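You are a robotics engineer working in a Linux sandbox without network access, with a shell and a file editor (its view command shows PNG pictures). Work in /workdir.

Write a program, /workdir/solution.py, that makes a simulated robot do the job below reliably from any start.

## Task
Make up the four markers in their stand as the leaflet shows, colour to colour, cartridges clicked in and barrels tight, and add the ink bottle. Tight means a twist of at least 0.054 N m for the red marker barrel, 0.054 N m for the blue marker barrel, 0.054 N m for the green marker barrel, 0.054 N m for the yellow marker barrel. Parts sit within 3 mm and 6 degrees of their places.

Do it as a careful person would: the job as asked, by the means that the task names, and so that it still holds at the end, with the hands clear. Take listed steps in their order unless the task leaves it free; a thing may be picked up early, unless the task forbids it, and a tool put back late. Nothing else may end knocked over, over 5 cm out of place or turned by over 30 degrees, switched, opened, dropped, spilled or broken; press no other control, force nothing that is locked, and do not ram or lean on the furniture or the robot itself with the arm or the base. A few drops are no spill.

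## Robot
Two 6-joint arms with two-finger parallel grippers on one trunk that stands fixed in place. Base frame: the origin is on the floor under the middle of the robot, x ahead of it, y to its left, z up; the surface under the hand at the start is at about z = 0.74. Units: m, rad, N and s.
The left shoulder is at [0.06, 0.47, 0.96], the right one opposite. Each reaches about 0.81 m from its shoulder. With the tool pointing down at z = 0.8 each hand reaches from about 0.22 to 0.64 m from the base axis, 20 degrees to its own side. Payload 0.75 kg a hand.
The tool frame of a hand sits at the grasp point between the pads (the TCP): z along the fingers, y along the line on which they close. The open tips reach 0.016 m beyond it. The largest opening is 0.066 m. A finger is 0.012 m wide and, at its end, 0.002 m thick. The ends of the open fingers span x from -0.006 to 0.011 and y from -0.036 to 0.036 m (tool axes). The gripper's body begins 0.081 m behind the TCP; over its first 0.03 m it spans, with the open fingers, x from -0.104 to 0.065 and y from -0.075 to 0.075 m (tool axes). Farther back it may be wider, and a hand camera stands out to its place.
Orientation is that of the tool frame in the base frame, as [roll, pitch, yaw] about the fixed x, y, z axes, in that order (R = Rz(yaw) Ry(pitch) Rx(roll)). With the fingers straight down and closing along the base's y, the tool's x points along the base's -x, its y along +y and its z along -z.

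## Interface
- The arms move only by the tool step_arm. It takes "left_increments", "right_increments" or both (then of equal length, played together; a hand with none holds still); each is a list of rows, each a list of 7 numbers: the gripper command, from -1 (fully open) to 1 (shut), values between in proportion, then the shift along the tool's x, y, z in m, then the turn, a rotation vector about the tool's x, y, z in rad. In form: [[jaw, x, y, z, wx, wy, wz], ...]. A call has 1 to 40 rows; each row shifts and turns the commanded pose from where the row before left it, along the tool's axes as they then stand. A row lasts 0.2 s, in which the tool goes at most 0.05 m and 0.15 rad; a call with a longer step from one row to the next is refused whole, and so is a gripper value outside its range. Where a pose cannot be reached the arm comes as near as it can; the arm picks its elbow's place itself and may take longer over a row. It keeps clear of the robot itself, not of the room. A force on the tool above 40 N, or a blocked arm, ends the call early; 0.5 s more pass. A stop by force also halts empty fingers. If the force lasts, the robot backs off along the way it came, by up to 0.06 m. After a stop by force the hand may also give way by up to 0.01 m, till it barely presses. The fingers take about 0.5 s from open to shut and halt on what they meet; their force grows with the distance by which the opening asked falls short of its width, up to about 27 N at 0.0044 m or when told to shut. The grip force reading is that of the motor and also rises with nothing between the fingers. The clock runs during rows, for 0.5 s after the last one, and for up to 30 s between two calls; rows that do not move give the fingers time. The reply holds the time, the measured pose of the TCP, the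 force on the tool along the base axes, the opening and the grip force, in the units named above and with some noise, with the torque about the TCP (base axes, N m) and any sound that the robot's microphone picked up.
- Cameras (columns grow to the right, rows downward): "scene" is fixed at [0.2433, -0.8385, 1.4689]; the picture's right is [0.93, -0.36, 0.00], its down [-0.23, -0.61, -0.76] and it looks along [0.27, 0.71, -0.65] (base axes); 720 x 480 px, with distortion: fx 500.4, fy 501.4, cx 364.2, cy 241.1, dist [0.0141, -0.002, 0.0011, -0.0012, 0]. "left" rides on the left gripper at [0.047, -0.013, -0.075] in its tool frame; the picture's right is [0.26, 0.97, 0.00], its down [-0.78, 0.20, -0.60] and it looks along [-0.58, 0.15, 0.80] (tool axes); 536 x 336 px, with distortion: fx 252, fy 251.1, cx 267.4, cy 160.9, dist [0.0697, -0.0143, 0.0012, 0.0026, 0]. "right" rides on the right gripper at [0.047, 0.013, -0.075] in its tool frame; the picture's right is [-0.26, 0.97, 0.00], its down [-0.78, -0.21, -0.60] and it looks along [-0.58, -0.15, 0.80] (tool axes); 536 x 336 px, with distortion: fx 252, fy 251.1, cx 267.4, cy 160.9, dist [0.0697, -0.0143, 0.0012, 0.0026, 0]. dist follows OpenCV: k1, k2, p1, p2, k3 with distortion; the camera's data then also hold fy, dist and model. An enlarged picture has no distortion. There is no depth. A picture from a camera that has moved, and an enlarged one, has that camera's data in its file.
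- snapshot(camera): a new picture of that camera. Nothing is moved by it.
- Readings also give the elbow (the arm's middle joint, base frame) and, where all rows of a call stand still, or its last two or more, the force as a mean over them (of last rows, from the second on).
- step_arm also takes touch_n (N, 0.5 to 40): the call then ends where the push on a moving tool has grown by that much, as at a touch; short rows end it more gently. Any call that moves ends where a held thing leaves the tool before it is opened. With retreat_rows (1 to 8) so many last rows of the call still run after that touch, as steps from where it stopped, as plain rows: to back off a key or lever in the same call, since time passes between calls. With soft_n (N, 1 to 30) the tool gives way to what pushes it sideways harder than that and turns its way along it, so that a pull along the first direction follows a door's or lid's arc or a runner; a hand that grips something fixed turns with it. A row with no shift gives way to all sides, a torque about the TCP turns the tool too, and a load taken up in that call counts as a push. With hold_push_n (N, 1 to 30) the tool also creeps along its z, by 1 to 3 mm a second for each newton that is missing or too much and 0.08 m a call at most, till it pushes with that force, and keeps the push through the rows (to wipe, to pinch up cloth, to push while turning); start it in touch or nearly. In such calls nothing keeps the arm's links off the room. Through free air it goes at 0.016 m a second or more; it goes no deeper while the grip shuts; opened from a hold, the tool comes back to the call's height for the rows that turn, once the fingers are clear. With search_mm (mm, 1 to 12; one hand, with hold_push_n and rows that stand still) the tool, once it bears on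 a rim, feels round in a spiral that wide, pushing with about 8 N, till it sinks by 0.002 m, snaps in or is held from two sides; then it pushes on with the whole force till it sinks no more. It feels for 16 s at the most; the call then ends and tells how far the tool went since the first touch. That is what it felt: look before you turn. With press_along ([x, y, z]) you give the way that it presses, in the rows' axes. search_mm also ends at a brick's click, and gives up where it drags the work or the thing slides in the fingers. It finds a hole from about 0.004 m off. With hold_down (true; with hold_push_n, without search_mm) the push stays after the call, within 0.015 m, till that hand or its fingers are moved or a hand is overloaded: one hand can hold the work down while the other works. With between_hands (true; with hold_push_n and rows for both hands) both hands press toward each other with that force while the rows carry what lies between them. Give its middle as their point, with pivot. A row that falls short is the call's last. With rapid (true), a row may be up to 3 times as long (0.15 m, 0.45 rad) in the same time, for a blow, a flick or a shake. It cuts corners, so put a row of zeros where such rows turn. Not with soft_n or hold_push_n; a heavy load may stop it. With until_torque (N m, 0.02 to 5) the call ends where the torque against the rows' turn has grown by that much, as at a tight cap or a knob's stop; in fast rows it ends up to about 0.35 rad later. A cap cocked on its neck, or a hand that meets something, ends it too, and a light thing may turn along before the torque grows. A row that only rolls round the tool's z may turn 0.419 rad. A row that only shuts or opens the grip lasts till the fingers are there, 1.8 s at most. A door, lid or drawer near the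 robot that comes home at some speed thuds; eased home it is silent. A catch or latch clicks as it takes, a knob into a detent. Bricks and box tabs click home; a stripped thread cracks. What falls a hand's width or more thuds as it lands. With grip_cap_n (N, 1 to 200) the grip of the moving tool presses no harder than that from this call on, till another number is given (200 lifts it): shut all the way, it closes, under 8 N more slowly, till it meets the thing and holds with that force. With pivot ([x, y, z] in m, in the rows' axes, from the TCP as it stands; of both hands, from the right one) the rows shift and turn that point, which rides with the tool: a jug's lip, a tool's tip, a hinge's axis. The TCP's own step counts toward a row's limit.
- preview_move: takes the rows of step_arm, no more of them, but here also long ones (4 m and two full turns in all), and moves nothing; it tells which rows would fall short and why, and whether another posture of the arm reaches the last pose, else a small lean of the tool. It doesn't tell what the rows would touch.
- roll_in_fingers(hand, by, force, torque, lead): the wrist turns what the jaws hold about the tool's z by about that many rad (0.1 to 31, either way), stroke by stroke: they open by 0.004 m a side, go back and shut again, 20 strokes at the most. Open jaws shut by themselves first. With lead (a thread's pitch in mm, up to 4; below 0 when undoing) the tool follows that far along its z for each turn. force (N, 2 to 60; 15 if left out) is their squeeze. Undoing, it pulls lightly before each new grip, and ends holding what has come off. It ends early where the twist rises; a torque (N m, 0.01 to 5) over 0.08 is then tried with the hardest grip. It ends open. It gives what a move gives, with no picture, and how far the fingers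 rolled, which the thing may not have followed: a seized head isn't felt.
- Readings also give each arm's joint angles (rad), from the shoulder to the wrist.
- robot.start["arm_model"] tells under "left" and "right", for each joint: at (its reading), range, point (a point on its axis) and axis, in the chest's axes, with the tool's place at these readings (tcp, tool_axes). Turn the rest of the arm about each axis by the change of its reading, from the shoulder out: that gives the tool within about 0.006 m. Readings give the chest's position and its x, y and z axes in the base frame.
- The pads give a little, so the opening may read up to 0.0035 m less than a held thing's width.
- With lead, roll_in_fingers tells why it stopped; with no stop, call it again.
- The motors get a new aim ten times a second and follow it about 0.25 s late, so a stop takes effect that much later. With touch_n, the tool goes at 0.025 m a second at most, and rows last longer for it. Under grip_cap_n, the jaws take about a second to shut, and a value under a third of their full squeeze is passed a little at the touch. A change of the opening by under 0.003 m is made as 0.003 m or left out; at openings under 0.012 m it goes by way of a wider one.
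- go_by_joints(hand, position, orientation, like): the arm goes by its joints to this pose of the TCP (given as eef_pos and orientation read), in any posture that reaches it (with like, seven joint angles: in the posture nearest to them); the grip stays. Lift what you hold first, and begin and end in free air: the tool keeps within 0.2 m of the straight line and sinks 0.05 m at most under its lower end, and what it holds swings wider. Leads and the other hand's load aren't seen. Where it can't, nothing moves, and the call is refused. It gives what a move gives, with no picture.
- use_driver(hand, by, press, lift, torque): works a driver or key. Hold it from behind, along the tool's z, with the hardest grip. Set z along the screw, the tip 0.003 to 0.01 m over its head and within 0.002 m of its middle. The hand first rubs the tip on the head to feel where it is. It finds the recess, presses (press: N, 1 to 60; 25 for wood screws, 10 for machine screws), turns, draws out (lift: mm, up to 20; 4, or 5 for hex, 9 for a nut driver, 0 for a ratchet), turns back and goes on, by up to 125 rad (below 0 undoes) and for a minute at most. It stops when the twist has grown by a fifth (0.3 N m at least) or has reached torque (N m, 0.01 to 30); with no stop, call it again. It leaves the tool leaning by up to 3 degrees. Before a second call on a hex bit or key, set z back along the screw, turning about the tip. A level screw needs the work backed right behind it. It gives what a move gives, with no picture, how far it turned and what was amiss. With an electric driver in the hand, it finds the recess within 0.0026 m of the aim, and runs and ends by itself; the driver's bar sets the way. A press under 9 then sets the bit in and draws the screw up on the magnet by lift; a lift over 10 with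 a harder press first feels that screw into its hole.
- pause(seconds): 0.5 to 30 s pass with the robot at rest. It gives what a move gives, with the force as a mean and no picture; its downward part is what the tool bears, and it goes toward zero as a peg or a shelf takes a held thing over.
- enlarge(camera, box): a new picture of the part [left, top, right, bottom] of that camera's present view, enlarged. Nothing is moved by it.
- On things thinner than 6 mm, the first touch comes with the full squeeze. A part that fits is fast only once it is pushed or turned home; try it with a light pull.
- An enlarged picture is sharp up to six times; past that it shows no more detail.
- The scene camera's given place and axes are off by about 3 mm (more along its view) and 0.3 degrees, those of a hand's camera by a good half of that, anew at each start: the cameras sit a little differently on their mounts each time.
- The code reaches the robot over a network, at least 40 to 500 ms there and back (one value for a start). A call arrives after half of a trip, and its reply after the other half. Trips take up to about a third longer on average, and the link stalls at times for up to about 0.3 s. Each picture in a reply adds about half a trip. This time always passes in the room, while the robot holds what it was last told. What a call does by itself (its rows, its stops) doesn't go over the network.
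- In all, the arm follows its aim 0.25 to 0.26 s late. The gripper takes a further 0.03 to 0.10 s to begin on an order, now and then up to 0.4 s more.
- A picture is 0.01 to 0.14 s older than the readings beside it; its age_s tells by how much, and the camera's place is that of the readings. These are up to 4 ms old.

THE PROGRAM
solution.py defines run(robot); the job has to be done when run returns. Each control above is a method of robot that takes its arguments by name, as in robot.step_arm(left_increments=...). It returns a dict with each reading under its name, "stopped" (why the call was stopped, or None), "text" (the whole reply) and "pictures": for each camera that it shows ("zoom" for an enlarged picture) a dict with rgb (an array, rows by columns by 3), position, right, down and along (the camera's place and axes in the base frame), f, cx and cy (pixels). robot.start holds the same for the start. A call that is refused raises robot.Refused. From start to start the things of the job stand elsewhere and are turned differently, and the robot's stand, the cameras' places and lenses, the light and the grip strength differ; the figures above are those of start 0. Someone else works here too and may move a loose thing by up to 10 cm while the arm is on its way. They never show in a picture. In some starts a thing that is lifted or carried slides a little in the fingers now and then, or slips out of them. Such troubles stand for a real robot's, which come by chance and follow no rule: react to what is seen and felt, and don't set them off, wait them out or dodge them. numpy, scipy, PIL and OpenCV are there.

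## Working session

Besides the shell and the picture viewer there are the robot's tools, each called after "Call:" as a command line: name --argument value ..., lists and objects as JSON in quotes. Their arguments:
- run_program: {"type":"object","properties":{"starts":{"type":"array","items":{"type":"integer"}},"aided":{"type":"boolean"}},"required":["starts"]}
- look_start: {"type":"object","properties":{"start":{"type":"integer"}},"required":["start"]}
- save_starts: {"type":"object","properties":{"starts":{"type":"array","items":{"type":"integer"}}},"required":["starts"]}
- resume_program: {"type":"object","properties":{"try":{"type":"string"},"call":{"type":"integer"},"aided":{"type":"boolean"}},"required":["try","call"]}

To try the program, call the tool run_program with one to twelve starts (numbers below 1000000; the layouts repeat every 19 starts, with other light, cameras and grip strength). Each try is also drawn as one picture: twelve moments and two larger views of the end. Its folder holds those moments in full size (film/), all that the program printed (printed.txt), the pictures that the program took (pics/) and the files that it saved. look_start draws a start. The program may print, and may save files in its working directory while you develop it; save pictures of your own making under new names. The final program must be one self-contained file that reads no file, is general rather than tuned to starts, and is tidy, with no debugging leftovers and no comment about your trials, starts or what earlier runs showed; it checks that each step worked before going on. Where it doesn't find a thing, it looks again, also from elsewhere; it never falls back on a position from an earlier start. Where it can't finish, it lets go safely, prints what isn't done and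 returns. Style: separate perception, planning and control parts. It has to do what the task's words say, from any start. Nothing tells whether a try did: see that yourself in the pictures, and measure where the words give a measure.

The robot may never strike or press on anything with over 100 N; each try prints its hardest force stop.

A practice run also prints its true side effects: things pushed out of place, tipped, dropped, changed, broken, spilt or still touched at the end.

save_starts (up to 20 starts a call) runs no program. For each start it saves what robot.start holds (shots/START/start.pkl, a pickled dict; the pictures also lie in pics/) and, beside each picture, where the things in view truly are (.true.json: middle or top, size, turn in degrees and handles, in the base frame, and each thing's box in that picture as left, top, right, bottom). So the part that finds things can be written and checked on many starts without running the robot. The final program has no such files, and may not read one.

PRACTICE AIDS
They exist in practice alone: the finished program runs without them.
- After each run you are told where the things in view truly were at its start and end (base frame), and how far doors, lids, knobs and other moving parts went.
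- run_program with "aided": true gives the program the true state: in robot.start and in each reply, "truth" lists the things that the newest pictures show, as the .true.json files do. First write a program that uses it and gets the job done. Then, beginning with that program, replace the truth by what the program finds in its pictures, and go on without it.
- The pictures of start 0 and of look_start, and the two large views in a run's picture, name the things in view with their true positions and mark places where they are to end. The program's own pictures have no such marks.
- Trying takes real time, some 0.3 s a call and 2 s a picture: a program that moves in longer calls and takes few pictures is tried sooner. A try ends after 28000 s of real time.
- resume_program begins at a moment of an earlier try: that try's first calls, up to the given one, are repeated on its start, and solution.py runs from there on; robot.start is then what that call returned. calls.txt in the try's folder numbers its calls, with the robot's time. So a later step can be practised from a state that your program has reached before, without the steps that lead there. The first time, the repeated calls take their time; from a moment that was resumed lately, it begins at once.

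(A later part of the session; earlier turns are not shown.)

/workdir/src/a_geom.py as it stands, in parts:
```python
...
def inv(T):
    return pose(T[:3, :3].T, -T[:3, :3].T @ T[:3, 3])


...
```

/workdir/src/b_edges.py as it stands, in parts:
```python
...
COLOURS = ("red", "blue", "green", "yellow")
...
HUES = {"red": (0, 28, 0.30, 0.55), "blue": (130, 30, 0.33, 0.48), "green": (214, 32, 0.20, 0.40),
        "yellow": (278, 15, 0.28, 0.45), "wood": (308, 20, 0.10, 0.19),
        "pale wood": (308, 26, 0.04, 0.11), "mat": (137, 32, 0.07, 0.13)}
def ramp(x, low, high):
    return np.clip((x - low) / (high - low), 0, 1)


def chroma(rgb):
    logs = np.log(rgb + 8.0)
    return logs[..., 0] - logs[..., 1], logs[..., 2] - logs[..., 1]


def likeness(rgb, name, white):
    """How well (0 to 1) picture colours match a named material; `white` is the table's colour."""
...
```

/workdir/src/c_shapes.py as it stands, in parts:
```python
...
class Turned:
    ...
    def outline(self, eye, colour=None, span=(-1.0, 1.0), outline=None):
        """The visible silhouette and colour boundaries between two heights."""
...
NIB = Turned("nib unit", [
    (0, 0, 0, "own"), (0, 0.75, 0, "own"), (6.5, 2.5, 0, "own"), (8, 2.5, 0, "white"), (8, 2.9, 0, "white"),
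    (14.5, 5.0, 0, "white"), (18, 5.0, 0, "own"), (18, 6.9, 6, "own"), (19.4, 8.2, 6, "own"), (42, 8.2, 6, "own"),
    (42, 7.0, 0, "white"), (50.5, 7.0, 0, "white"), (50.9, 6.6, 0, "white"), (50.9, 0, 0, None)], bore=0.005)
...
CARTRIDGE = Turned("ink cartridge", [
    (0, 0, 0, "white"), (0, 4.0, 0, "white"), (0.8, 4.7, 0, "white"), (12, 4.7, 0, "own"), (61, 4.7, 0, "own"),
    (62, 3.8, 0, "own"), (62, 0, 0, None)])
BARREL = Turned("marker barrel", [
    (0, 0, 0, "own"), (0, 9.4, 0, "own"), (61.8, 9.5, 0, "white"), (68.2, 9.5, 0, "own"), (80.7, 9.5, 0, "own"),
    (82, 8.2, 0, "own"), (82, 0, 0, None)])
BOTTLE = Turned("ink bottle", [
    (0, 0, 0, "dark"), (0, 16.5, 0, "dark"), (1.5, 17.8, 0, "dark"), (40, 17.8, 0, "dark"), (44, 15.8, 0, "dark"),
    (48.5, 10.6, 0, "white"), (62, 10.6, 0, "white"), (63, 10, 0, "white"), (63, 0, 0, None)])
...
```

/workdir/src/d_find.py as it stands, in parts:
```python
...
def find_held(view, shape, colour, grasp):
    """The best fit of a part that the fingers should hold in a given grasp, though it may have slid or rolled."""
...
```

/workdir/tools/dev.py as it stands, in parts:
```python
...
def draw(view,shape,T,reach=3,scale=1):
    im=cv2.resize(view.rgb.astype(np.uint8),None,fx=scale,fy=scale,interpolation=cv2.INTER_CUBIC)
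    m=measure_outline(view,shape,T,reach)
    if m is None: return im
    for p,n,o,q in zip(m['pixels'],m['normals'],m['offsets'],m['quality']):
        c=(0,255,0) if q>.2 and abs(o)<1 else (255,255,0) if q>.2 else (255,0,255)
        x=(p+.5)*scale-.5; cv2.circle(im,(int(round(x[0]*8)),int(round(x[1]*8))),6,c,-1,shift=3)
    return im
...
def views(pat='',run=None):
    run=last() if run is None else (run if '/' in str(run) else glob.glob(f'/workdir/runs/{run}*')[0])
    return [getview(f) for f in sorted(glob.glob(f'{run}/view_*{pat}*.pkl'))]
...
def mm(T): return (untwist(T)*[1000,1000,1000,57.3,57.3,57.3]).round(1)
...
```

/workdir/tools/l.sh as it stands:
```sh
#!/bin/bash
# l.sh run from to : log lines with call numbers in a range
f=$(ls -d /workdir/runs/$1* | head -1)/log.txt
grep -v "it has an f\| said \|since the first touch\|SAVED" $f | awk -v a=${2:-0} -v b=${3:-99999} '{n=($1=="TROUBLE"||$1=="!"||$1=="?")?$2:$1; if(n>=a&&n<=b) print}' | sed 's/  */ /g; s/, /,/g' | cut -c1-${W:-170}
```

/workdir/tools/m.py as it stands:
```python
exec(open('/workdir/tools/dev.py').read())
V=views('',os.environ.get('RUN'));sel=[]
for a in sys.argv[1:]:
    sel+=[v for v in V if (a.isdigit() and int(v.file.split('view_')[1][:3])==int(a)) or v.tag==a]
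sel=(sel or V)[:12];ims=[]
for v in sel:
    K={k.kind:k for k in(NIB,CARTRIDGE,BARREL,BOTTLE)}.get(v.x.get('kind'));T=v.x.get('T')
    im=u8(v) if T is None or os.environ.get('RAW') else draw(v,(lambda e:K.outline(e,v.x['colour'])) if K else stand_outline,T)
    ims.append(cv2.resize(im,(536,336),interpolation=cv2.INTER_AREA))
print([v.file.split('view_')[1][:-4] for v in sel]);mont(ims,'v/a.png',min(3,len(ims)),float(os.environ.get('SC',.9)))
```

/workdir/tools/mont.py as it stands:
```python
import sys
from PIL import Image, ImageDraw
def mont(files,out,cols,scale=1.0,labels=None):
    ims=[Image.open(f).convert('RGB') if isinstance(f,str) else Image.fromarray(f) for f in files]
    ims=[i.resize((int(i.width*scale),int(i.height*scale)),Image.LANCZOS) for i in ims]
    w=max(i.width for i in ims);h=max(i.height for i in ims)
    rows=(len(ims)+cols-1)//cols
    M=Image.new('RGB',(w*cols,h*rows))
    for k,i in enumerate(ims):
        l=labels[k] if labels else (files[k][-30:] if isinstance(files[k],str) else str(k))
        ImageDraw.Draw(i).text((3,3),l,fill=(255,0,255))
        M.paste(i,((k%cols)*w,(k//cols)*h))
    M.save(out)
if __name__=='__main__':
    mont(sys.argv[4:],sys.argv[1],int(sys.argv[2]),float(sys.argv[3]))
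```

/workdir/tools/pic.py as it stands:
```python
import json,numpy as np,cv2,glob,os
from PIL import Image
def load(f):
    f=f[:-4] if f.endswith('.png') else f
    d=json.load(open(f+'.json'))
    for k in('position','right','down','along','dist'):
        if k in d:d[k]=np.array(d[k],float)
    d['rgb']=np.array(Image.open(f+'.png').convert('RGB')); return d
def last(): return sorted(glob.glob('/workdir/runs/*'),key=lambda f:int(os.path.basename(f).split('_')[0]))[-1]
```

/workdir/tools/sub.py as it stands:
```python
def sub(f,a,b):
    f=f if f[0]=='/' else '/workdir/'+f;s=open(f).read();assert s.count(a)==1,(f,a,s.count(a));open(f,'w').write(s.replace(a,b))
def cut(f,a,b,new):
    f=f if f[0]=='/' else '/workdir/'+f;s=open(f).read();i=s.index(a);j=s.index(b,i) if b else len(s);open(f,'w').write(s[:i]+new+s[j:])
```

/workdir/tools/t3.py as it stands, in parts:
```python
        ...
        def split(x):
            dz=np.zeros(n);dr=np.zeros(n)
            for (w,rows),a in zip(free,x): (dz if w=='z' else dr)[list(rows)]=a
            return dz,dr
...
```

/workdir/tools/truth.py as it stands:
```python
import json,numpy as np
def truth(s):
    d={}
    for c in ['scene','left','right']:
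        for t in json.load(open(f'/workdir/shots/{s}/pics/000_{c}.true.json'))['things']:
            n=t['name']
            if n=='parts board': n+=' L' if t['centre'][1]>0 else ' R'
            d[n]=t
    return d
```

```bash
cd /workdir && tools/l.sh 038 630 1200 | grep -v locate
```

```text
 631 inspect v139 ([0.2,-1.9,2.6,-0.8,-1.2,0.1],0.79,99) ([0.569,0.453,0.745],40.0,90)
631 pick blue ink cartridge L merit 2.04 tilt 10 open 25 1280.0
 639 take l [0.2,0.0,0.6] lag [-2,16,15,-1,-7,1] w 0.0259
 640 shut l [-0.4,-0.8,0.3] lag [-3,17,13,-3,-7,1] w 0.0082
 641 lifted l [0.5,0.8,-0.7] lag [-1,-25,-3,2,2,4] w 0.0082
 642 held v140 ([0.8,3.5,-1.2,0.6,0.2,-0.0],0.56,36) ([0.569,0.453,0.781],-140.0,90)
 645 held v141 ([-0.1,0.7,-0.4,0.1,0.0,-0.0],0.87,58) ([0.43,0.023,0.868],-81.0,35)
 649 meet v142 ([-0.8,-1.4,-1.3,0.0,0.7,0.0],0.61,49) ([0.429,0.024,0.866],-81.0,35)
 651 meet v143 ([-0.5,-0.2,-0.8,0.1,0.3,0.0],0.57,51) ([0.428,0.024,0.865],-81.0,35)
 657 received r [0.8,0.4,-0.5] lag [4,10,5,4,-4,5] w 0.0082
 660 held v144 ([-1.5,-0.8,-0.5,-0.9,0.2,0.0],0.69,71) ([0.428,0.025,0.864],-82.0,33)
 663 stand v145 ([0.1,0.3,-0.1,0.1,-0.0,0.0],0.98,148) 
 665 held v146 ([-0.1,-0.4,0.0,-0.4,-0.4,-0.0],0.57,60) ([0.384,-0.039,0.841],-114.0,2)
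 667 stand v147 ([0.9,-0.0,0.1,0.0,-0.1,0.1],1.0,105) 
 667 align r [0.0,0.8,0.4] lag [-3,16,13,8,-7,-10] w 0.0082
 668 felt r [-1.1,2.1,2.5] lag [0,22,8,0,0,0] w 0.0084
 674 stand v148 ([-0.6,0.1,-0.3,0.1,-0.2,-0.3],0.97,172) 
 675 seat v149 ([-0.4,-0.5,1.2,0.3,0.5,0.0],0.83,92) ([0.4,-0.4,1.0],-26.0,0)
 678 stand v150 ([0.1,-0.4,0.2,0.3,-0.2,0.1],1.0,244) 
 682 above r [-0.5,0.4,-2.0] lag [-2,11,15,4,-6,-5] w 0.0214
 684 push 6 r [-0.8,-0.5,-2.8] lag [0,33,16,6,-3,0] w 0.0082
 ! 685 heard snap
 685 push 10 r [-1.2,-0.9,-3.8] lag [1,42,17,4,1,0] w 0.0082
688 done blue ink cartridge ([0.4,-0.4,-0.0],-25.0,0) 1367.3 cpu 94
 691 inspect v151 ([0.8,0.1,-0.2,0.0,-0.2,-0.0],0.98,129) ([0.402,-0.173,0.745],136.0,90)
691 pick green ink cartridge R merit 1.7 tilt 20 open 25 1374.8
 699 take r [1.4,0.1,0.1] lag [1,14,11,5,3,-2] w 0.025
 700 shut r [-0.0,1.4,0.1] lag [-1,14,10,0,2,-1] w 0.0082
 701 lifted r [-0.0,0.2,-2.1] lag [1,-26,-5,1,5,1] w 0.0082
 702 held v152 ([-1.1,1.5,0.2,0.0,0.2,-0.0],0.99,77) ([0.402,-0.173,0.778],133.0,90)
 705 held v153 ([0.2,0.6,0.0,0.4,-0.2,0.0],1.0,80) ([0.409,-0.028,0.885],-77.0,75)
 709 meet v154 ([-0.9,-2.0,0.1,-0.1,-0.5,0.0],0.98,52) ([0.408,-0.029,0.883],-77.0,75)
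 711 meet v155 ([-0.3,-0.9,-0.7,-0.0,-0.1,0.0],1.0,56) ([0.408,-0.029,0.883],-76.0,76)
 714 received l [1.3,-0.4,-0.9] lag [5,12,1,4,-13,-6] w 0.0082
 717 held v156 ([-0.4,0.3,-0.9,0.6,0.0,-0.0],0.88,89) ([0.409,-0.03,0.882],-75.0,76)
 720 stand v157 ([0.3,0.5,-0.3,-0.0,0.0,-0.1],0.98,61) 
 722 held v158 ([-0.4,-0.1,-1.0,1.3,-1.1,0.0],0.86,93) ([0.422,-0.068,0.844],178.0,1)
 724 stand v159 ([-0.9,-0.4,0.3,-0.1,0.1,0.0],0.99,110) 
 726 align l [0.9,0.9,-0.3] lag [5,-30,9,-19,-11,14] w 0.0082
 727 felt l [9.0,-2.4,5.1] lag [0,24,8,0,0,0] w 0.0082
 728 felt l [6.5,0.3,4.1] lag [0,24,8,0,0,0] w 0.0082
 ! 731 heard thud
 734 stand v160 ([1.1,0.3,-0.4,0.0,0.1,0.1],0.92,90) 
 735 seat v161 ([-0.2,0.2,7.7,-0.2,-0.1,0.0],0.13,22) ([46.2,165.7,-78.0],-9.0,90)
TROUBLE 735 trouble the green ink cartridge doesn't show in its seat ['advance','deliver','check_seat']
 745 stock green ink cartridge 0.3 [0.54 0.028 0.771] up [-14. -21. 26.]
 749 inspect v165 None ([0.522,0.281,0.779],-89.0,0)
TROUBLE 749 trouble the yellow ink cartridge isn't where it was ['advance','fetch','inspect']
 760 stock yellow ink cartridge 0.65 [0.532 0.278 0.777] up [10. -3. -2.]
 764 inspect v169 ([51.3,54.4,2.2,96.1,-26.8,-38.0],0.74,94) ([0.554,0.049,0.745],139.0,90)
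TROUBLE 764 trouble the green ink cartridge isn't where it was ['advance','fetch','inspect']
 775 stock green ink cartridge 0.48 [0.563 0.046 0.743] lying [ 9. -3. -2.]
 778 inspect v173 None ([0.522,0.281,0.779],-89.0,0)
TROUBLE 778 trouble the yellow ink cartridge isn't where it was ['advance','fetch','inspect']
 789 stock yellow ink cartridge 0.4 [0.54 0.278 0.777] up [18. -3. -2.]
 792 inspect v177 None ([0.522,0.281,0.779],-89.0,0)
TROUBLE 792 trouble the yellow ink cartridge isn't where it was ['advance','fetch','inspect']
 803 stock yellow ink cartridge 0.62 [0.535 0.278 0.777] up [13. -3. -2.]
 806 inspect v181 None ([0.522,0.281,0.779],-89.0,0)
TROUBLE 806 trouble the yellow ink cartridge isn't where it was ['advance','fetch','inspect']
 817 stock yellow ink cartridge 0.68 [0.533 0.277 0.777] up [11. -4. -2.]
 820 inspect v185 None ([0.522,0.281,0.779],-89.0,0)
TROUBLE 820 trouble the yellow ink cartridge isn't where it was ['advance','fetch','inspect']
TROUBLE 825 trouble there is no way to take the green ink cartridge ['advance','fetch']
 836 stock green ink cartridge 0.47 [0.564 0.047 0.743] lying [10. -2. -2.]
TROUBLE 836 trouble there is no way to take the green ink cartridge ['advance','fetch']
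 846 stock green ink cartridge 0.49 [0.563 0.046 0.743] lying [ 9. -3. -2.]
TROUBLE 846 trouble there is no way to take the green ink cartridge ['advance','fetch']
 854 inspect v194 ([2.1,-0.9,-0.5,-0.0,-0.0,-0.0],0.46,80) ([0.44,-0.437,0.789],-83.0,0)
TROUBLE 854 trouble the red marker barrel isn't where it was ['advance','fetch','inspect']
 864 stock red marker barrel 0.22 [ 0.441 -0.444 0.791] up [ 1. -7. 2.]
 867 inspect v198 ([1.2,0.6,0.1,-0.1,0.0,-0.0],0.69,119) ([0.428,-0.348,0.789],-83.0,0)
867 pick blue marker barrel R merit 2.64 tilt 0 open 35 1777.9
 874 take r [0.9,1.0,-0.3] lag [1,16,4,-1,-2,1] w 0.035
 875 shut r [0.8,0.9,-0.7] lag [0,16,2,0,1,-1] w 0.018
 876 lifted r [-0.8,-0.1,-0.5] lag [0,-17,-10,2,5,3] w 0.018
 877 held v199 ([0.4,-2.3,-0.6,-0.2,0.4,0.0],0.87,106) ([0.428,-0.348,0.834],-82.0,0)
 879 stand v200 ([0.4,0.3,0.4,-0.0,0.1,0.0],0.98,252) 
 881 held v201 ([-0.3,-0.0,-0.4,0.1,-0.5,0.0],0.06,8) ([0.382,-0.038,0.907],-85.0,0)
TROUBLE 881 trouble the blue marker barrel isn't held as it should be ['advance','deliver','insert','approach_seat','check_held']
 888 stand v203 ([-0.7,0.6,0.1,0.0,0.1,0.2],0.99,254) 
 890 held v204 ([-0.3,-0.0,-0.1,-0.0,-0.5,-0.0],0.08,10) ([0.383,-0.038,0.906],-85.0,0)
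TROUBLE 890 trouble the blue marker barrel isn't held as it should be ['advance','deliver','insert','approach_seat','check_held']
 906 stock blue marker barrel 0.57 [ 0.552 -0.575 0.75 ] lying [ 4. -1. -0.]
 909 inspect v208 ([5.2,11.1,-0.9,8.6,-4.1,0.0],0.83,144) ([0.439,-0.437,0.789],-83.0,0)
909 pick red marker barrel R merit 2.64 tilt 0 open 35 1856.3
 916 take r [0.5,0.0,-0.3] lag [3,21,-12,1,5,2] w 0.0348
 917 shut r [1.2,0.2,-0.0] lag [4,19,-8,-1,1,3] w 0.018
 918 lifted r [-0.3,0.9,0.4] lag [3,-17,-7,0,2,4] w 0.018
 919 held v209 ([0.7,-2.0,0.4,-0.3,0.4,0.0],0.87,108) ([0.44,-0.436,0.835],-82.0,0)
 920 astray r lag [6,40,-48,-1,23,11] w 0.018
 923 stand v210 ([-0.7,1.0,-0.4,0.1,0.0,0.2],0.97,174) 
 925 held v211 ([0.3,0.1,0.6,-0.1,-0.2,-0.0],0.53,66) ([0.34,-0.01,0.907],-85.0,0)
 927 stand v212 ([-0.6,0.8,0.9,0.0,0.1,0.3],0.98,131) 
 928 align r [-0.5,-0.5,1.3] lag [-3,-19,-8,4,9,-1] w 0.018
 934 felt r [1.0,-0.9,2.5] lag [0,23,8,0,0,0] w 0.0178
 940 stand v213 ([0.0,0.1,2.1,-0.0,0.0,-0.2],0.92,113) 
 941 seat v214 ([0.3,0.4,3.9,0.8,-0.1,-0.0],0.6,105) ([1.1,0.5,5.0],13.0,0)
 945 stand v215 ([0.5,-0.6,0.3,0.0,-0.0,-0.2],1.0,137) 
 954 above r [0.2,-0.6,-3.8] lag [1,19,-6,-4,6,12] w 0.0307
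 958 rolled r [1.1,-1.2,-5.5] lag [0,24,8,3,2,6] w 0.0178
 967 rolled r [1.2,-1.8,-2.9] lag [0,25,5,1,0,-3] w 0.018
 976 rolled r [1.0,-1.8,-2.4] lag [2,24,7,3,-1,-7] w 0.0178
 ! 982 stopped in row 30 (right hand) the torque grew by the amount asked; the commanded pose is now the measured one
 982 rolled r [0.9,0.3,-2.4] lag [0,23,8,0,0,0] w 0.0175
 983 twist 0.119 
 984 twist 0.141 
 985 twist 0.127 
 986 twist 0.178 
 988 screwed 19.099238357125582 True
 992 stand v216 ([-0.3,-0.1,0.5,0.1,0.3,0.1],0.99,310) 
 993 seat v217 ([-0.1,-0.2,1.5,0.1,0.0,0.0],0.77,134) ([0.2,0.0,-0.0],14.0,0)
993 done red marker barrel ([0.2,0.0,-0.0],14.0,0) 2027.8 cpu 124
 996 inspect v218 ([2.1,-1.9,0.1,1.1,0.7,0.0],0.92,162) ([0.548,-0.574,0.75],74.0,90)
996 pick blue marker barrel R merit 1.72 tilt 10 open 35 2034.5
 1005 take r [-0.5,1.4,-0.4] lag [0,11,-5,5,-1,-4] w 0.0346
 1006 shut r [-0.2,1.8,-0.4] lag [1,11,-4,1,-1,-3] w 0.0178
 1007 lifted r [-1.8,0.4,-2.1] lag [1,-23,-10,1,5,-2] w 0.0178
 1008 held v219 ([-1.4,1.8,0.3,-0.2,-0.3,-0.0],0.77,89) ([0.547,-0.572,0.793],74.0,90)
 1010 held v220 ([-0.0,0.3,-0.0,0.2,0.1,-0.0],0.92,107) ([0.421,-0.033,0.871],8.0,56)
 1012 astray l lag [9,2,39,22,-34,-15] w 0.031
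 1016 meet v221 ([0.7,-3.1,-1.6,-0.4,-0.1,0.0],0.69,75) ([0.421,-0.034,0.868],7.0,56)
 1018 meet v222 ([-0.7,-0.4,-0.6,-0.1,0.5,0.0],0.67,78) ([0.421,-0.035,0.868],7.0,56)
 1024 received l [0.0,-0.3,-0.3] lag [-1,13,-1,10,1,-6] w 0.018
 1027 held v223 ([0.9,-0.3,-0.5,-0.1,-0.7,-0.0],0.78,105) ([0.421,-0.035,0.867],8.0,55)
 1030 stand v224 ([-0.9,1.3,2.2,-0.1,0.3,0.1],1.0,100) 
 1032 held v225 ([0.0,-0.3,-0.2,-0.1,0.0,0.0],0.11,15) ([0.383,-0.038,0.906],-140.0,1)
TROUBLE 1032 trouble the blue marker barrel isn't held as it should be ['advance','deliver','insert','approach_seat','check_held']
 1041 stand v227 ([-0.3,1.5,1.8,-0.1,0.1,0.2],0.99,94) 
 1043 held v228 ([0.0,-0.3,-0.2,-0.2,0.0,0.0],0.09,12) ([0.383,-0.037,0.903],-139.0,1)
TROUBLE 1043 trouble the blue marker barrel isn't held as it should be ['advance','deliver','insert','approach_seat','check_held']
 1058 stock blue marker barrel 0.4 [0.589 0.414 0.747] lying [13. -4. -3.]
 1061 inspect v232 ([1.4,0.8,0.9,-0.7,-0.7,0.1],0.85,149) ([0.576,0.418,0.75],131.0,90)
1061 pick blue marker barrel L merit 2.12 tilt 10 open 35 2157.0
 1070 take l [-0.4,0.1,-1.7] lag [3,18,-21,8,12,4] w 0.0348
 1071 shut l [0.6,-0.1,-0.5] lag [3,18,-16,8,9,3] w 0.018
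 1072 lifted l [2.6,0.1,-0.5] lag [2,-34,7,1,-6,6] w 0.018
 1073 held v233 ([1.6,-2.4,4.1,-1.3,-0.5,-0.0],0.69,82) ([0.581,0.417,0.796],130.0,90)
 1075 held v234 ([2.3,-1.9,1.9,-0.5,-1.4,-0.0],0.7,90) ([0.346,0.046,0.881],-174.0,68)
 1077 held v235 ([-2.3,1.0,-0.6,0.5,1.6,-0.0],0.74,88) ([0.42,0.046,0.873],135.0,58)
 1081 meet v236 ([-0.4,2.7,0.1,-0.6,-0.1,-0.0],0.21,23) ([0.421,0.046,0.874],135.0,57)
 1083 meet v237 ([-0.5,2.9,-0.2,-0.6,0.0,0.0],0.21,24) ([0.421,0.046,0.874],135.0,57)
 1089 received r [0.5,0.5,0.1] lag [2,15,-4,10,1,-1] w 0.0182
 1092 held v238 ([0.8,3.9,-5.9,0.8,-0.3,0.0],0.88,128) ([0.421,0.046,0.873],135.0,57)
 1095 stand v239 ([0.4,0.9,0.9,0.0,0.3,0.1],0.99,166) 
 1097 held v240 ([-0.1,-0.1,0.1,-0.1,-0.0,-0.0],0.1,14) ([0.383,-0.04,0.903],-170.0,1)
TROUBLE 1097 trouble the blue marker barrel isn't held as it should be ['advance','deliver','insert','approach_seat','check_held']
 1104 stand v242 ([-0.4,1.1,1.2,-0.0,0.3,0.2],0.96,156) 
 1106 held v243 ([-0.1,-0.2,-0.1,-0.1,-0.0,-0.0],0.09,14) ([0.382,-0.038,0.904],-170.0,1)
TROUBLE 1106 trouble the blue marker barrel isn't held as it should be ['advance','deliver','insert','approach_seat','check_held']
 1120 stock blue marker barrel 0.41 [ 0.569 -0.608 0.748] lying [ 3. -3. -2.]
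 1123 inspect v247 ([-0.3,0.1,1.3,0.0,-0.1,0.0],0.83,146) ([0.566,-0.605,0.75],126.0,90)
1123 pick blue marker barrel R merit 1.7 tilt 10 open 35 2268.5
 1128 take r [1.1,-0.8,1.0] lag [0,23,-1,0,4,3] w 0.035
 1129 shut r [1.1,-1.0,0.5] lag [0,23,-4,2,8,1] w 0.018
 1130 lifted r [-1.0,0.5,-3.3] lag [0,-21,-19,1,17,-1] w 0.018
 1131 held v248 ([0.6,-1.6,1.9,-2.4,0.9,0.0],0.7,81) ([0.565,-0.604,0.791],128.0,90)
 1134 held v249 ([1.1,2.6,0.0,2.4,-1.0,0.0],0.63,73) ([0.413,-0.034,0.878],-37.0,69)
 1138 meet v250 ([-2.9,-2.4,-1.1,0.1,0.4,-0.0],0.4,42) ([0.412,-0.034,0.877],-37.0,69)
 1140 meet v251 ([-3.1,-2.3,-1.8,0.1,0.3,0.0],0.39,41) ([0.412,-0.034,0.876],-37.0,69)
 1147 received l [0.2,0.8,-1.3] lag [-3,11,2,8,6,-5] w 0.0182
 1150 held v252 ([-16.6,-4.8,-3.1,-2.8,10.9,0.3],0.57,77) ([0.413,-0.034,0.876],-39.0,67)
TROUBLE 1151 trouble the blue marker barrel can't be put in as it is held ['advance','deliver','insert','approach_seat']
TROUBLE 1158 trouble the blue marker barrel can't be handed over as it is held ['advance','deliver','receive']
 1170 inspect v255 ([-2.2,-4.8,1.3,-5.0,2.4,0.0],0.72,97) ([0.564,-0.411,0.779],-175.0,0)
1170 pick ink bottle R merit 2.58 tilt 10 open 37 2364.2
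 1175 take r [1.1,-0.2,-0.5] lag [1,14,-14,0,11,0] w 0.037
 1176 shut r [1.5,-0.7,-0.0] lag [0,13,-11,4,8,-2] w 0.0197
 1177 lifted r [0.6,0.3,-4.8] lag [2,-30,-7,3,11,-3] w 0.0197
 1178 held v256 ([0.2,-2.5,1.0,-0.2,1.4,0.0],0.47,46) ([0.566,-0.411,0.815],-174.0,1)
 1179 astray r lag [-1,31,-46,-1,26,-12] w 0.0197
 1182 stand v257 ([0.7,-0.1,-0.3,-0.0,0.1,-0.0],0.98,123) 
 1184 held v258 ([0.1,-1.4,-0.2,-1.3,-0.1,-0.0],0.42,41) ([0.518,-0.126,0.819],-117.0,0)
 1186 stand v259 ([-1.2,-0.3,0.6,-0.0,-0.0,0.1],0.94,33) 
TROUBLE 1186 trouble the stand isn't where it was ['advance','deliver','insert','align','stand_in']
 1193 stand v261 ([-0.1,0.0,-0.2,-0.1,0.1,0.0],0.98,124) 
 1195 held v262 ([0.2,-1.4,0.2,-1.5,-0.2,-0.0],0.5,48) ([0.518,-0.123,0.822],-117.0,1)
 1197 stand v263 ([-0.8,0.2,0.6,-0.0,-0.0,0.1],1.0,36) 
TROUBLE 1197 trouble the stand isn't where it was ['advance','deliver','insert','align','stand_in']
```

```bash
cd /workdir && RUN=038 SC=.8 python3 tools/m.py 50 68 57 59 60 64 121 128 129
```

```text
['050_inspect', '068_inspect', '057_held', '059_held', '060_stand', '064_stand', '121_held', '128_held', '129_stand']
```

View /workdir/v/a.png

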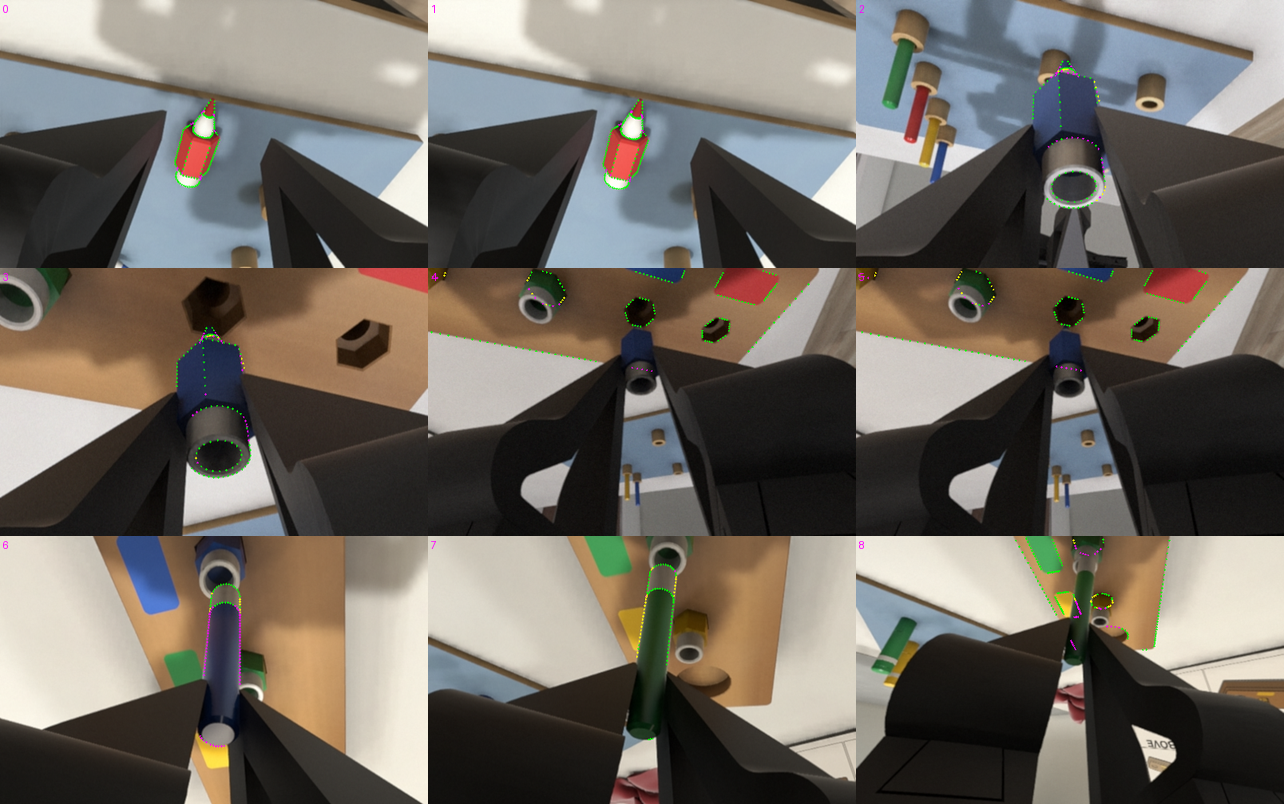

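```bash
cd /workdir && cat src/b_edges.py; RUN=038 SC=.8 python3 tools/m.py 201 135 165 194 256 258 259 236 252
```

```text
# ======================================================================
# Perception: colours and the fitting of outlines to pictures
# ======================================================================

COLOURS = ("red", "blue", "green", "yellow")
# hue (degrees in the log-chroma plane), hue tolerance, saturation from .. to
HUES = {"red": (0, 28, 0.30, 0.55), "blue": (130, 30, 0.33, 0.48), "green": (214, 32, 0.20, 0.40),
        "yellow": (278, 15, 0.28, 0.45), "wood": (308, 20, 0.10, 0.19),
        "pale wood": (308, 26, 0.04, 0.11), "mat": (137, 32, 0.07, 0.13)}


def ramp(x, low, high):
    return np.clip((x - low) / (high - low), 0, 1)


def chroma(rgb):
    logs = np.log(rgb + 8.0)
    return logs[..., 0] - logs[..., 1], logs[..., 2] - logs[..., 1]


def likeness(rgb, name, white):
    """How well (0 to 1) picture colours match a named material; `white` is the table's colour."""
    light = (rgb / white).max(-1)
    if name == "dark":
        return 1 - ramp(light, 0.30, 0.48)
    a, b = chroma(rgb)
    a0, b0 = chroma(white)
    a, b = a - a0, b - b0
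    saturation = np.hypot(a, b)
    if name == "white":
        return (1 - ramp(saturation, 0.15, 0.30)) * ramp(light, 0.12, 0.24)
    hue, tolerance, low, high = HUES[name]
    off = np.abs(wrap(np.degrees(np.arctan2(b, a)) - hue, 360))
    score = (1 - ramp(off, 0.7 * tolerance, 1.3 * tolerance)) * ramp(saturation, low, high) * ramp(light, 0.05, 0.10)
    if name == "mat":
        score = score * (1 - ramp(saturation, 0.36, 0.48))
    if "wood" in name:
        score = score * (1 - ramp(saturation, 0.75, 0.95))
    return score


def white_of(view):
    """Colour of the table top: the commonest bright, nearly grey colour that isn't the mats' blue."""
    rgb = cv2.blur(view.rgb, (5, 5))[::3, ::3].reshape(-1, 3)
    a, b = chroma(rgb)
    grey = (np.hypot(a, b) < 0.25) & (b - a < 0.17) & (rgb.max(1) < 252) & (rgb.mean(1) > 70)
    if grey.sum() < 50:
        return np.full(3, 240.0)
    rgb = rgb[grey]
    light = rgb.mean(1)
    return np.median(rgb[light >= np.percentile(light, 65)], axis=0)


class Outline:
    """Points on a thing's edges: direction of the edge, the way to its inner side, and that side's material."""

    def __init__(self):
        self.parts = []

    def add(self, points, tangents, inward, material, weight=1.0, tag=""):
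        points = np.asarray(points, float).reshape(-1, 3)
        if len(points):
            count = len(points)
            self.parts.append((points, np.broadcast_to(tangents, points.shape), np.broadcast_to(inward, points.shape),
                               np.full(count, material, object), np.full(count, weight), np.full(count, tag, object)))

    def add_line(self, a, b, inward, material, spacing, weight=1.0, tag=""):
        a, b = np.asarray(a, float), np.asarray(b, float)
        count = max(2, int(round(norm(b - a) / spacing)))
        along = (np.arange(count)[:, None] + 0.5) / count
        self.add(a + along * (b - a), unit(b - a), inward, material, weight, tag)

    def arrays(self):
        if not self.parts:
            return [np.zeros((0, 3))] * 3 + [np.zeros(0, object), np.zeros(0), np.zeros(0, object)]
        return [np.concatenate(column) for column in zip(*self.parts)]


def find_edges(view, pixels, normals, materials, reach):
    """Offset along each outward normal to the likeliest edge with that material inside, and its quality."""
    step, gap = 0.5, 5
    offsets = np.arange(-reach - 5, reach + 5.01, step)
    line = pixels[:, None] + offsets[None, :, None] * normals[:, None]
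    side = np.column_stack([-normals[:, 1], normals[:, 0]])[:, None]
    profile = sum(view.sample(line + k * side) for k in (-1.0, 0.0, 1.0)) / 3
    slope = np.linalg.norm(ndimage.gaussian_filter1d(profile, 1.8, axis=1, order=1), axis=-1) / step
    smooth = ndimage.gaussian_filter1d(profile, 1.0, axis=1)
    inner, outer = np.roll(smooth, gap, axis=1), np.roll(smooth, -gap, axis=1)
    contrast = np.linalg.norm(inner - outer, axis=-1) / (0.5 * np.linalg.norm(inner + outer, axis=-1) + 30)
    match, sharp = np.zeros(slope.shape), ramp(contrast, 0.04, 0.22)
    for name in set(materials):
        rows = materials == name
        if name == "shade":
            match[rows] = ramp(outer[rows].sum(-1) / (inner[rows].sum(-1) + 20), 1.1, 1.6)
        elif name == "crease":
            match[rows] = ramp(np.sum(unit(inner[rows]) * unit(outer[rows]), -1), 0.95, 0.98)
            sharp[rows] = ramp(contrast[rows], 0.02, 0.08)
        elif name == "white":
            match[rows] = 0.6 * likeness(inner[rows], name, view.white)
        else:
            match[rows] = likeness(inner[rows], name, view.white) * (1 - 0.9 * likeness(outer[rows], name, view.white))
    peak = (slope >= np.roll(slope, 1, axis=1)) & (slope > np.roll(slope, -1, axis=1)) & (np.abs(offsets) <= reach)
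    quality = peak * match * sharp * (view.sample(line, view.hidden) < 0.5)
    best = np.argmax(quality * np.exp(-0.5 * (offsets / reach) ** 2) * slope ** 0.3, axis=1)
    best = np.clip(best, 1, len(offsets) - 2)
    rows = np.arange(len(pixels))
    before, at, after = slope[rows, best - 1], slope[rows, best], slope[rows, best + 1]
    fraction = np.clip(0.5 * (before - after) / np.minimum(before - 2 * at + after, -1e-6), -0.5, 0.5)
    return offsets[best] + step * fraction, quality[rows, best]


class Fit:
    """A fitted pose and its covariance, with the outline's points that were tried and the count and share found."""

    def __init__(self, T, covariance, tried=0, count=0, support=0.0, rms=9.0):
        self.T, self.covariance, self.tried, self.count, self.rms = T, covariance, tried, count, rms
        self.support = self.score = support


def measure_outline(view, shape, T, reach):
    """Match a shape, posed in the view's outer frame, against the picture's edges."""
    C = inv(view.frame) @ T
    points, tangents, inward, materials, weights, tags = shape(inv(C)[:3, 3]).arrays()
    seen = apply(C, points)
    pixels = view.project(seen)
    keep = view.inside(pixels, 3) & (seen[:, 2] > 0.015)
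    if len(points):
        keep &= view.sample(pixels, view.hidden) < 0.5
    if keep.sum() < 4:
        return None
    points, pixels, seen = points[keep], pixels[keep], seen[keep]
    along = unit(view.project(seen + 1e-4 * tangents[keep] @ C[:3, :3].T) - pixels)
    normals = np.column_stack([-along[:, 1], along[:, 0]])
    inner = view.project(seen + 1e-4 * inward[keep] @ C[:3, :3].T) - pixels
    normals *= -np.sign(np.sum(normals * inner, 1, keepdims=True) + 1e-12)
    offsets, quality = find_edges(view, pixels, normals, materials[keep], reach)
    return {"points": points, "pixels": pixels, "normals": normals, "offsets": offsets, "quality": quality,
            "weights": weights[keep], "tags": tags[keep]}


def fit_outline(views, shape, T, spread, reaches=(12, 6, 3, 2), prior=None):
    """Refine a pose so that the shape's outline lies on the pictures' edges.

    `shape(eye)` gives the outline seen from `eye`; `spread` is the prior's deviation along and about the shape's axes.
    """
    prior = T if prior is None else prior
    information = np.diag(1 / np.square(spread))
    result = Fit(T, np.diag(np.square(spread)))
    for reach in reaches:
        found = [(v, m) for v in views for m in [measure_outline(v, shape, T, reach)] if m is not None]
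        if not found:
            break

        def distances(X):
            return np.concatenate([np.sum((v.pixels(apply(X, m["points"])) - m["pixels"]) * m["normals"], 1)
                                   for v, m in found])

        offsets, quality, weights = (np.concatenate([m[key] for _, m in found])
                                     for key in ("offsets", "quality", "weights"))
        J = np.column_stack([distances(T @ twist(1e-5 * axis)) / 1e-5 for axis in np.eye(6)])
        step = np.zeros(6)
        from_prior = untwist(inv(prior) @ T)
        for scale in np.geomspace(reach, max(0.2 * reach, 0.6), 6):
            residual = offsets - J @ step
            w = weights * quality / (1 + (residual / scale) ** 2) ** 2 / max(scale, 1.0) ** 2
            H = J.T @ (J * w[:, None]) + information
            step = np.linalg.solve(H, J.T @ (w * offsets) - information @ from_prior)
        T = T @ twist(step)
        residual = offsets - J @ step
        good = (quality > 0.2) & (np.abs(residual) < 1.5)
        rms = math.sqrt(np.mean(residual[good] ** 2)) if good.any() else 9.0
        result = Fit(T, np.linalg.inv(H), len(good), int(good.sum()), float(np.sum(weights * good) / np.sum(weights)), rms)
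    return result

['201_held', '135_inspect', '165_inspect', '194_inspect', '256_held', '258_held', '259_stand', '236_meet', '252_held']
```

View /workdir/v/a.png

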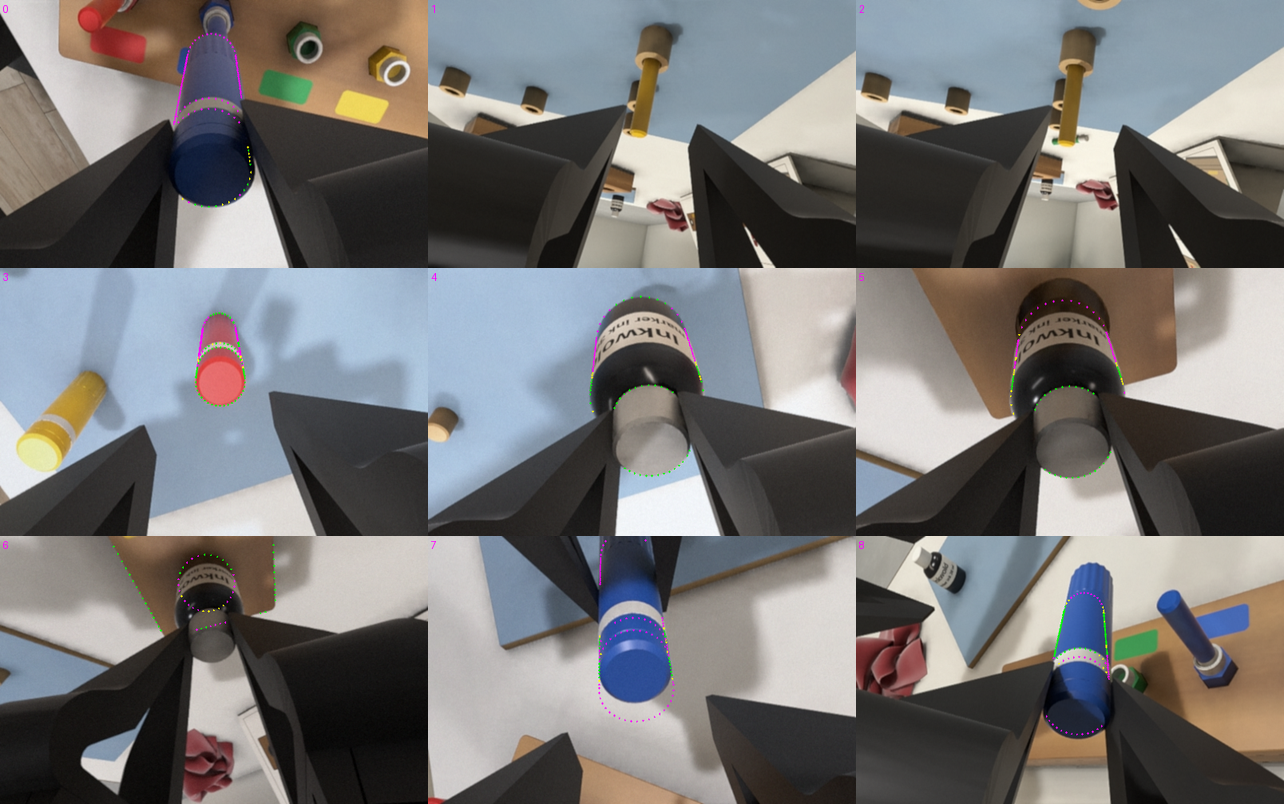

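```bash
cd /workdir && ls -l --time-style=full-iso runs/038_start9/view_001* runs/038_start9/log.txt | cut -c30-; cat > tools/t16.py <<'E'
exec(open('/workdir/tools/dev.py').read())
import time
KK={k.kind:k for k in(NIB,CARTRIDGE,BARREL,BOTTLE)}
out=[];t0=time.time()
for v in views('held',os.environ.get('RUN','038')):
    K=KK[v.x['kind']];c=v.x['colour'];P=v.x['prior']
    f=find_held(v,K,c,inv(v.tool)@P)
    d=mm(inv(v.x['T'])@f.T)
    out.append(f"{v.file.split('view_')[1][:3]}{(c or 'x')[0]}{K.kind.split()[-1][:3]} {f.support:.2f}"+(f' {d.tolist()}' if abs(d[:3]).max()>1 else ''))
print(' | '.join(out),time.time()-t0)
E
python3 tools/t16.py
python3 - <<'E'
exec(open('/workdir/tools/sub.py').read())
f='src/b_edges.py'
sub(f,'''def white_of(view):''','''def tint(rgb, name, white):
    """How far picture colours lean toward a named hue; it outlasts the gloss that greys a part's flanks."""
    (a, b), (a0, b0), hue = chroma(rgb), chroma(white), math.radians(HUES[name][0])
    return (a - a0) * math.cos(hue) + (b - b0) * math.sin(hue)


def white_of(view):''')
sub(f,'''            match[rows] = likeness(inner[rows], name, view.white) * (1 - 0.9 * likeness(outer[rows], name, view.white))
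''','''            match[rows] = likeness(inner[rows], name, view.white) * (1 - 0.9 * likeness(outer[rows], name, view.white))
        if name in COLOURS:
            within, without = tint(inner[rows], name, view.white), tint(outer[rows], name, view.white)
            match[rows] = np.maximum(match[rows], 0.6 * ramp(within - without, 0.05, 0.2) * ramp(within, -0.05, 0.1))
        elif name == "dark":
            match[rows] = np.maximum(match[rows], 0.3)   # a label may cover it
''')
E
python3 tools/t16.py
```

```text
66 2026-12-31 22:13:18.551361767 +0000 runs/038_start9/log.txt
85 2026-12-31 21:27:00.421618437 +0000 runs/038_start9/view_001_calib.pkl
029yuni 0.78 | 030yuni 0.84 | 033yuni 0.81 | 035yuni 0.76 | 040guni 0.83 | 041guni 0.83 | 044guni 0.75 | 046guni 0.78 | 053buni 0.92 | 054buni 0.80 | 057buni 0.66 | 059buni 0.73 | 063buni 0.75 | 073runi 0.77 | 074runi 0.69 | 077runi 0.78 | 079runi 0.77 | 084buni 0.70 | 085buni 0.56 | 088buni 0.42 | 090buni 0.51 | 111rcar 0.90 | 113rcar 0.49 | 119bcar 0.89 | 121bcar 0.33 | 126gcar 0.93 | 128gcar 0.80 | 140bcar 0.56 | 141bcar 0.87 | 144bcar 0.69 | 146bcar 0.57 | 152gcar 0.99 | 153gcar 1.00 | 156gcar 0.88 | 158gcar 0.86 | 199bbar 0.87 | 201bbar 0.06 | 204bbar 0.08 | 209rbar 0.87 | 211rbar 0.53 | 219bbar 0.77 | 220bbar 0.92 | 223bbar 0.78 | 225bbar 0.11 | 228bbar 0.09 | 233bbar 0.69 | 234bbar 0.70 | 235bbar 0.74 | 238bbar 0.88 | 240bbar 0.10 | 243bbar 0.09 | 248bbar 0.70 | 249bbar 0.63 | 252bbar 0.57 | 256xbot 0.47 | 258xbot 0.42 | 262xbot 0.50 | 268xbot 0.62 | 270xbot 0.52 | 274xbot 0.51 | 280xbot 0.67 | 282xbot 0.68 | 286xbot 0.57 | 292xbot 0.55 | 294xbot 0.45 [0.0, -2.6, 0.1, -2.8, 0.1, 0.0] 10.058413982391357
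029yuni 0.88 | 030yuni 0.87 | 033yuni 0.83 | 035yuni 0.76 | 040guni 0.86 | 041guni 0.86 | 044guni 0.81 | 046guni 0.78 | 053buni 0.89 | 054buni 0.90 | 057buni 0.82 | 059buni 0.77 | 063buni 0.82 | 073runi 0.86 | 074runi 0.73 | 077runi 0.79 | 079runi 0.77 | 084buni 0.83 | 085buni 0.88 | 088buni 0.81 | 090buni 0.74 | 111rcar 0.90 | 113rcar 0.68 | 119bcar 0.89 | 121bcar 0.89 | 126gcar 0.93 | 128gcar 0.80 | 140bcar 0.65 | 141bcar 0.89 | 144bcar 0.76 | 146bcar 0.85 [-0.3, 0.6, -1.2, -0.9, 0.3, 0.0] | 152gcar 0.99 | 153gcar 1.00 | 156gcar 0.94 | 158gcar 0.86 | 199bbar 0.90 | 201bbar 0.66 [0.5, 0.2, 1.3, -0.3, 0.4, 0.0] | 204bbar 0.62 | 209rbar 0.94 | 211rbar 0.67 | 219bbar 0.94 | 220bbar 0.96 | 223bbar 0.96 | 225bbar 0.81 | 228bbar 0.83 | 233bbar 0.91 [-0.4, 4.9, -4.5, 1.3, -0.4, -0.0] | 234bbar 0.75 | 235bbar 0.80 | 238bbar 0.90 | 240bbar 0.90 | 243bbar 0.86 | 248bbar 0.92 [1.1, 3.3, -0.2, 2.9, -1.1, -0.0] | 249bbar 0.84 | 252bbar 0.95 [13.7, 0.4, 3.4, 0.4, -11.0, -0.5] | 256xbot 0.81 | 258xbot 0.78 [0.5, 1.1, 0.1, 1.2, -0.5, -0.0] | 262xbot 0.75 [0.4, 1.8, 0.0, 1.9, -0.4, -0.0] | 268xbot 0.86 | 270xbot 0.70 | 274xbot 0.77 [0.2, 1.5, -0.4, 1.9, -0.3, 0.0] | 280xbot 0.96 | 282xbot 0.84 [-1.9, -3.2, -0.2, -3.1, 1.9, -0.1] | 286xbot 0.59 | 292xbot 0.83 | 294xbot 0.76 [1.1, -0.4, -0.2, -0.3, -1.0, -0.0] 4.66546893119812
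```

```bash
cd /workdir && cat > tools/t17.py <<'E'
exec(open('/workdir/tools/dev.py').read())
KK={k.kind:k for k in(NIB,CARTRIDGE,BARREL,BOTTLE)};ims=[]
for n in sys.argv[1:]:
    v=views(f'{int(n):03d}_',os.environ.get('RUN','038'))[0]
    K=KK[v.x['kind']];c=v.x['colour'];P=v.x['prior']
    f=find_held(v,K,c,inv(v.tool)@P);print(n,mm(inv(P)@f.T),round(f.support,2),round(f.rms,2),(np.sqrt(np.diag(f.covariance))*[1000,1000,1000,57,57,57]).round(1))
    ims.append(cv2.resize(draw(v,lambda e:K.outline(e,c),f.T),(536,336),interpolation=cv2.INTER_AREA))
mont(ims,'v/a.png',3,float(os.environ.get('SC',.85)))
E
python3 tools/t17.py 233 234 235 249 146 201 258 282 286
```

```text
233 [ 1.3  2.3 -0.6 -0.  -1.  -0. ] 0.91 0.34 [0.1 0.5 0.1 0.4 0.2 2.3]
234 [ 2.4 -2.8  2.  -1.2 -1.4 -0. ] 0.75 0.58 [0.2 0.6 0.2 0.5 0.2 2.3]
235 [-2.5  1.3 -0.6  0.7  1.7 -0. ] 0.8 0.63 [0.2 0.6 0.2 0.5 0.2 2.3]
249 [ 1.1  3.  -0.   2.7 -1.   0. ] 0.84 0.35 [0.1 0.5 0.1 0.4 0.1 2.3]
146 [-0.4  0.2 -1.2 -1.3 -0.2 -0. ] 0.85 0.44 [0.3 0.3 0.8 0.5 0.5 2.3]
201 [ 0.2  0.1  0.9 -0.2 -0.2 -0. ] 0.66 0.36 [0.1 0.2 0.4 0.2 0.1 2.3]
258 [ 0.6 -0.3 -0.1 -0.2 -0.6 -0. ] 0.78 0.67 [0.2 0.3 0.3 0.4 0.3 2.3]
282 [ 0.1  0.  -0.2  0.2 -0.1  0. ] 0.84 0.72 [0.2 0.3 0.3 0.4 0.2 2.3]
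286 [ 0.6  1.1 -0.   1.2 -0.6  0. ] 0.59 0.59 [0.2 0.3 0.3 0.4 0.3 2.3]
```

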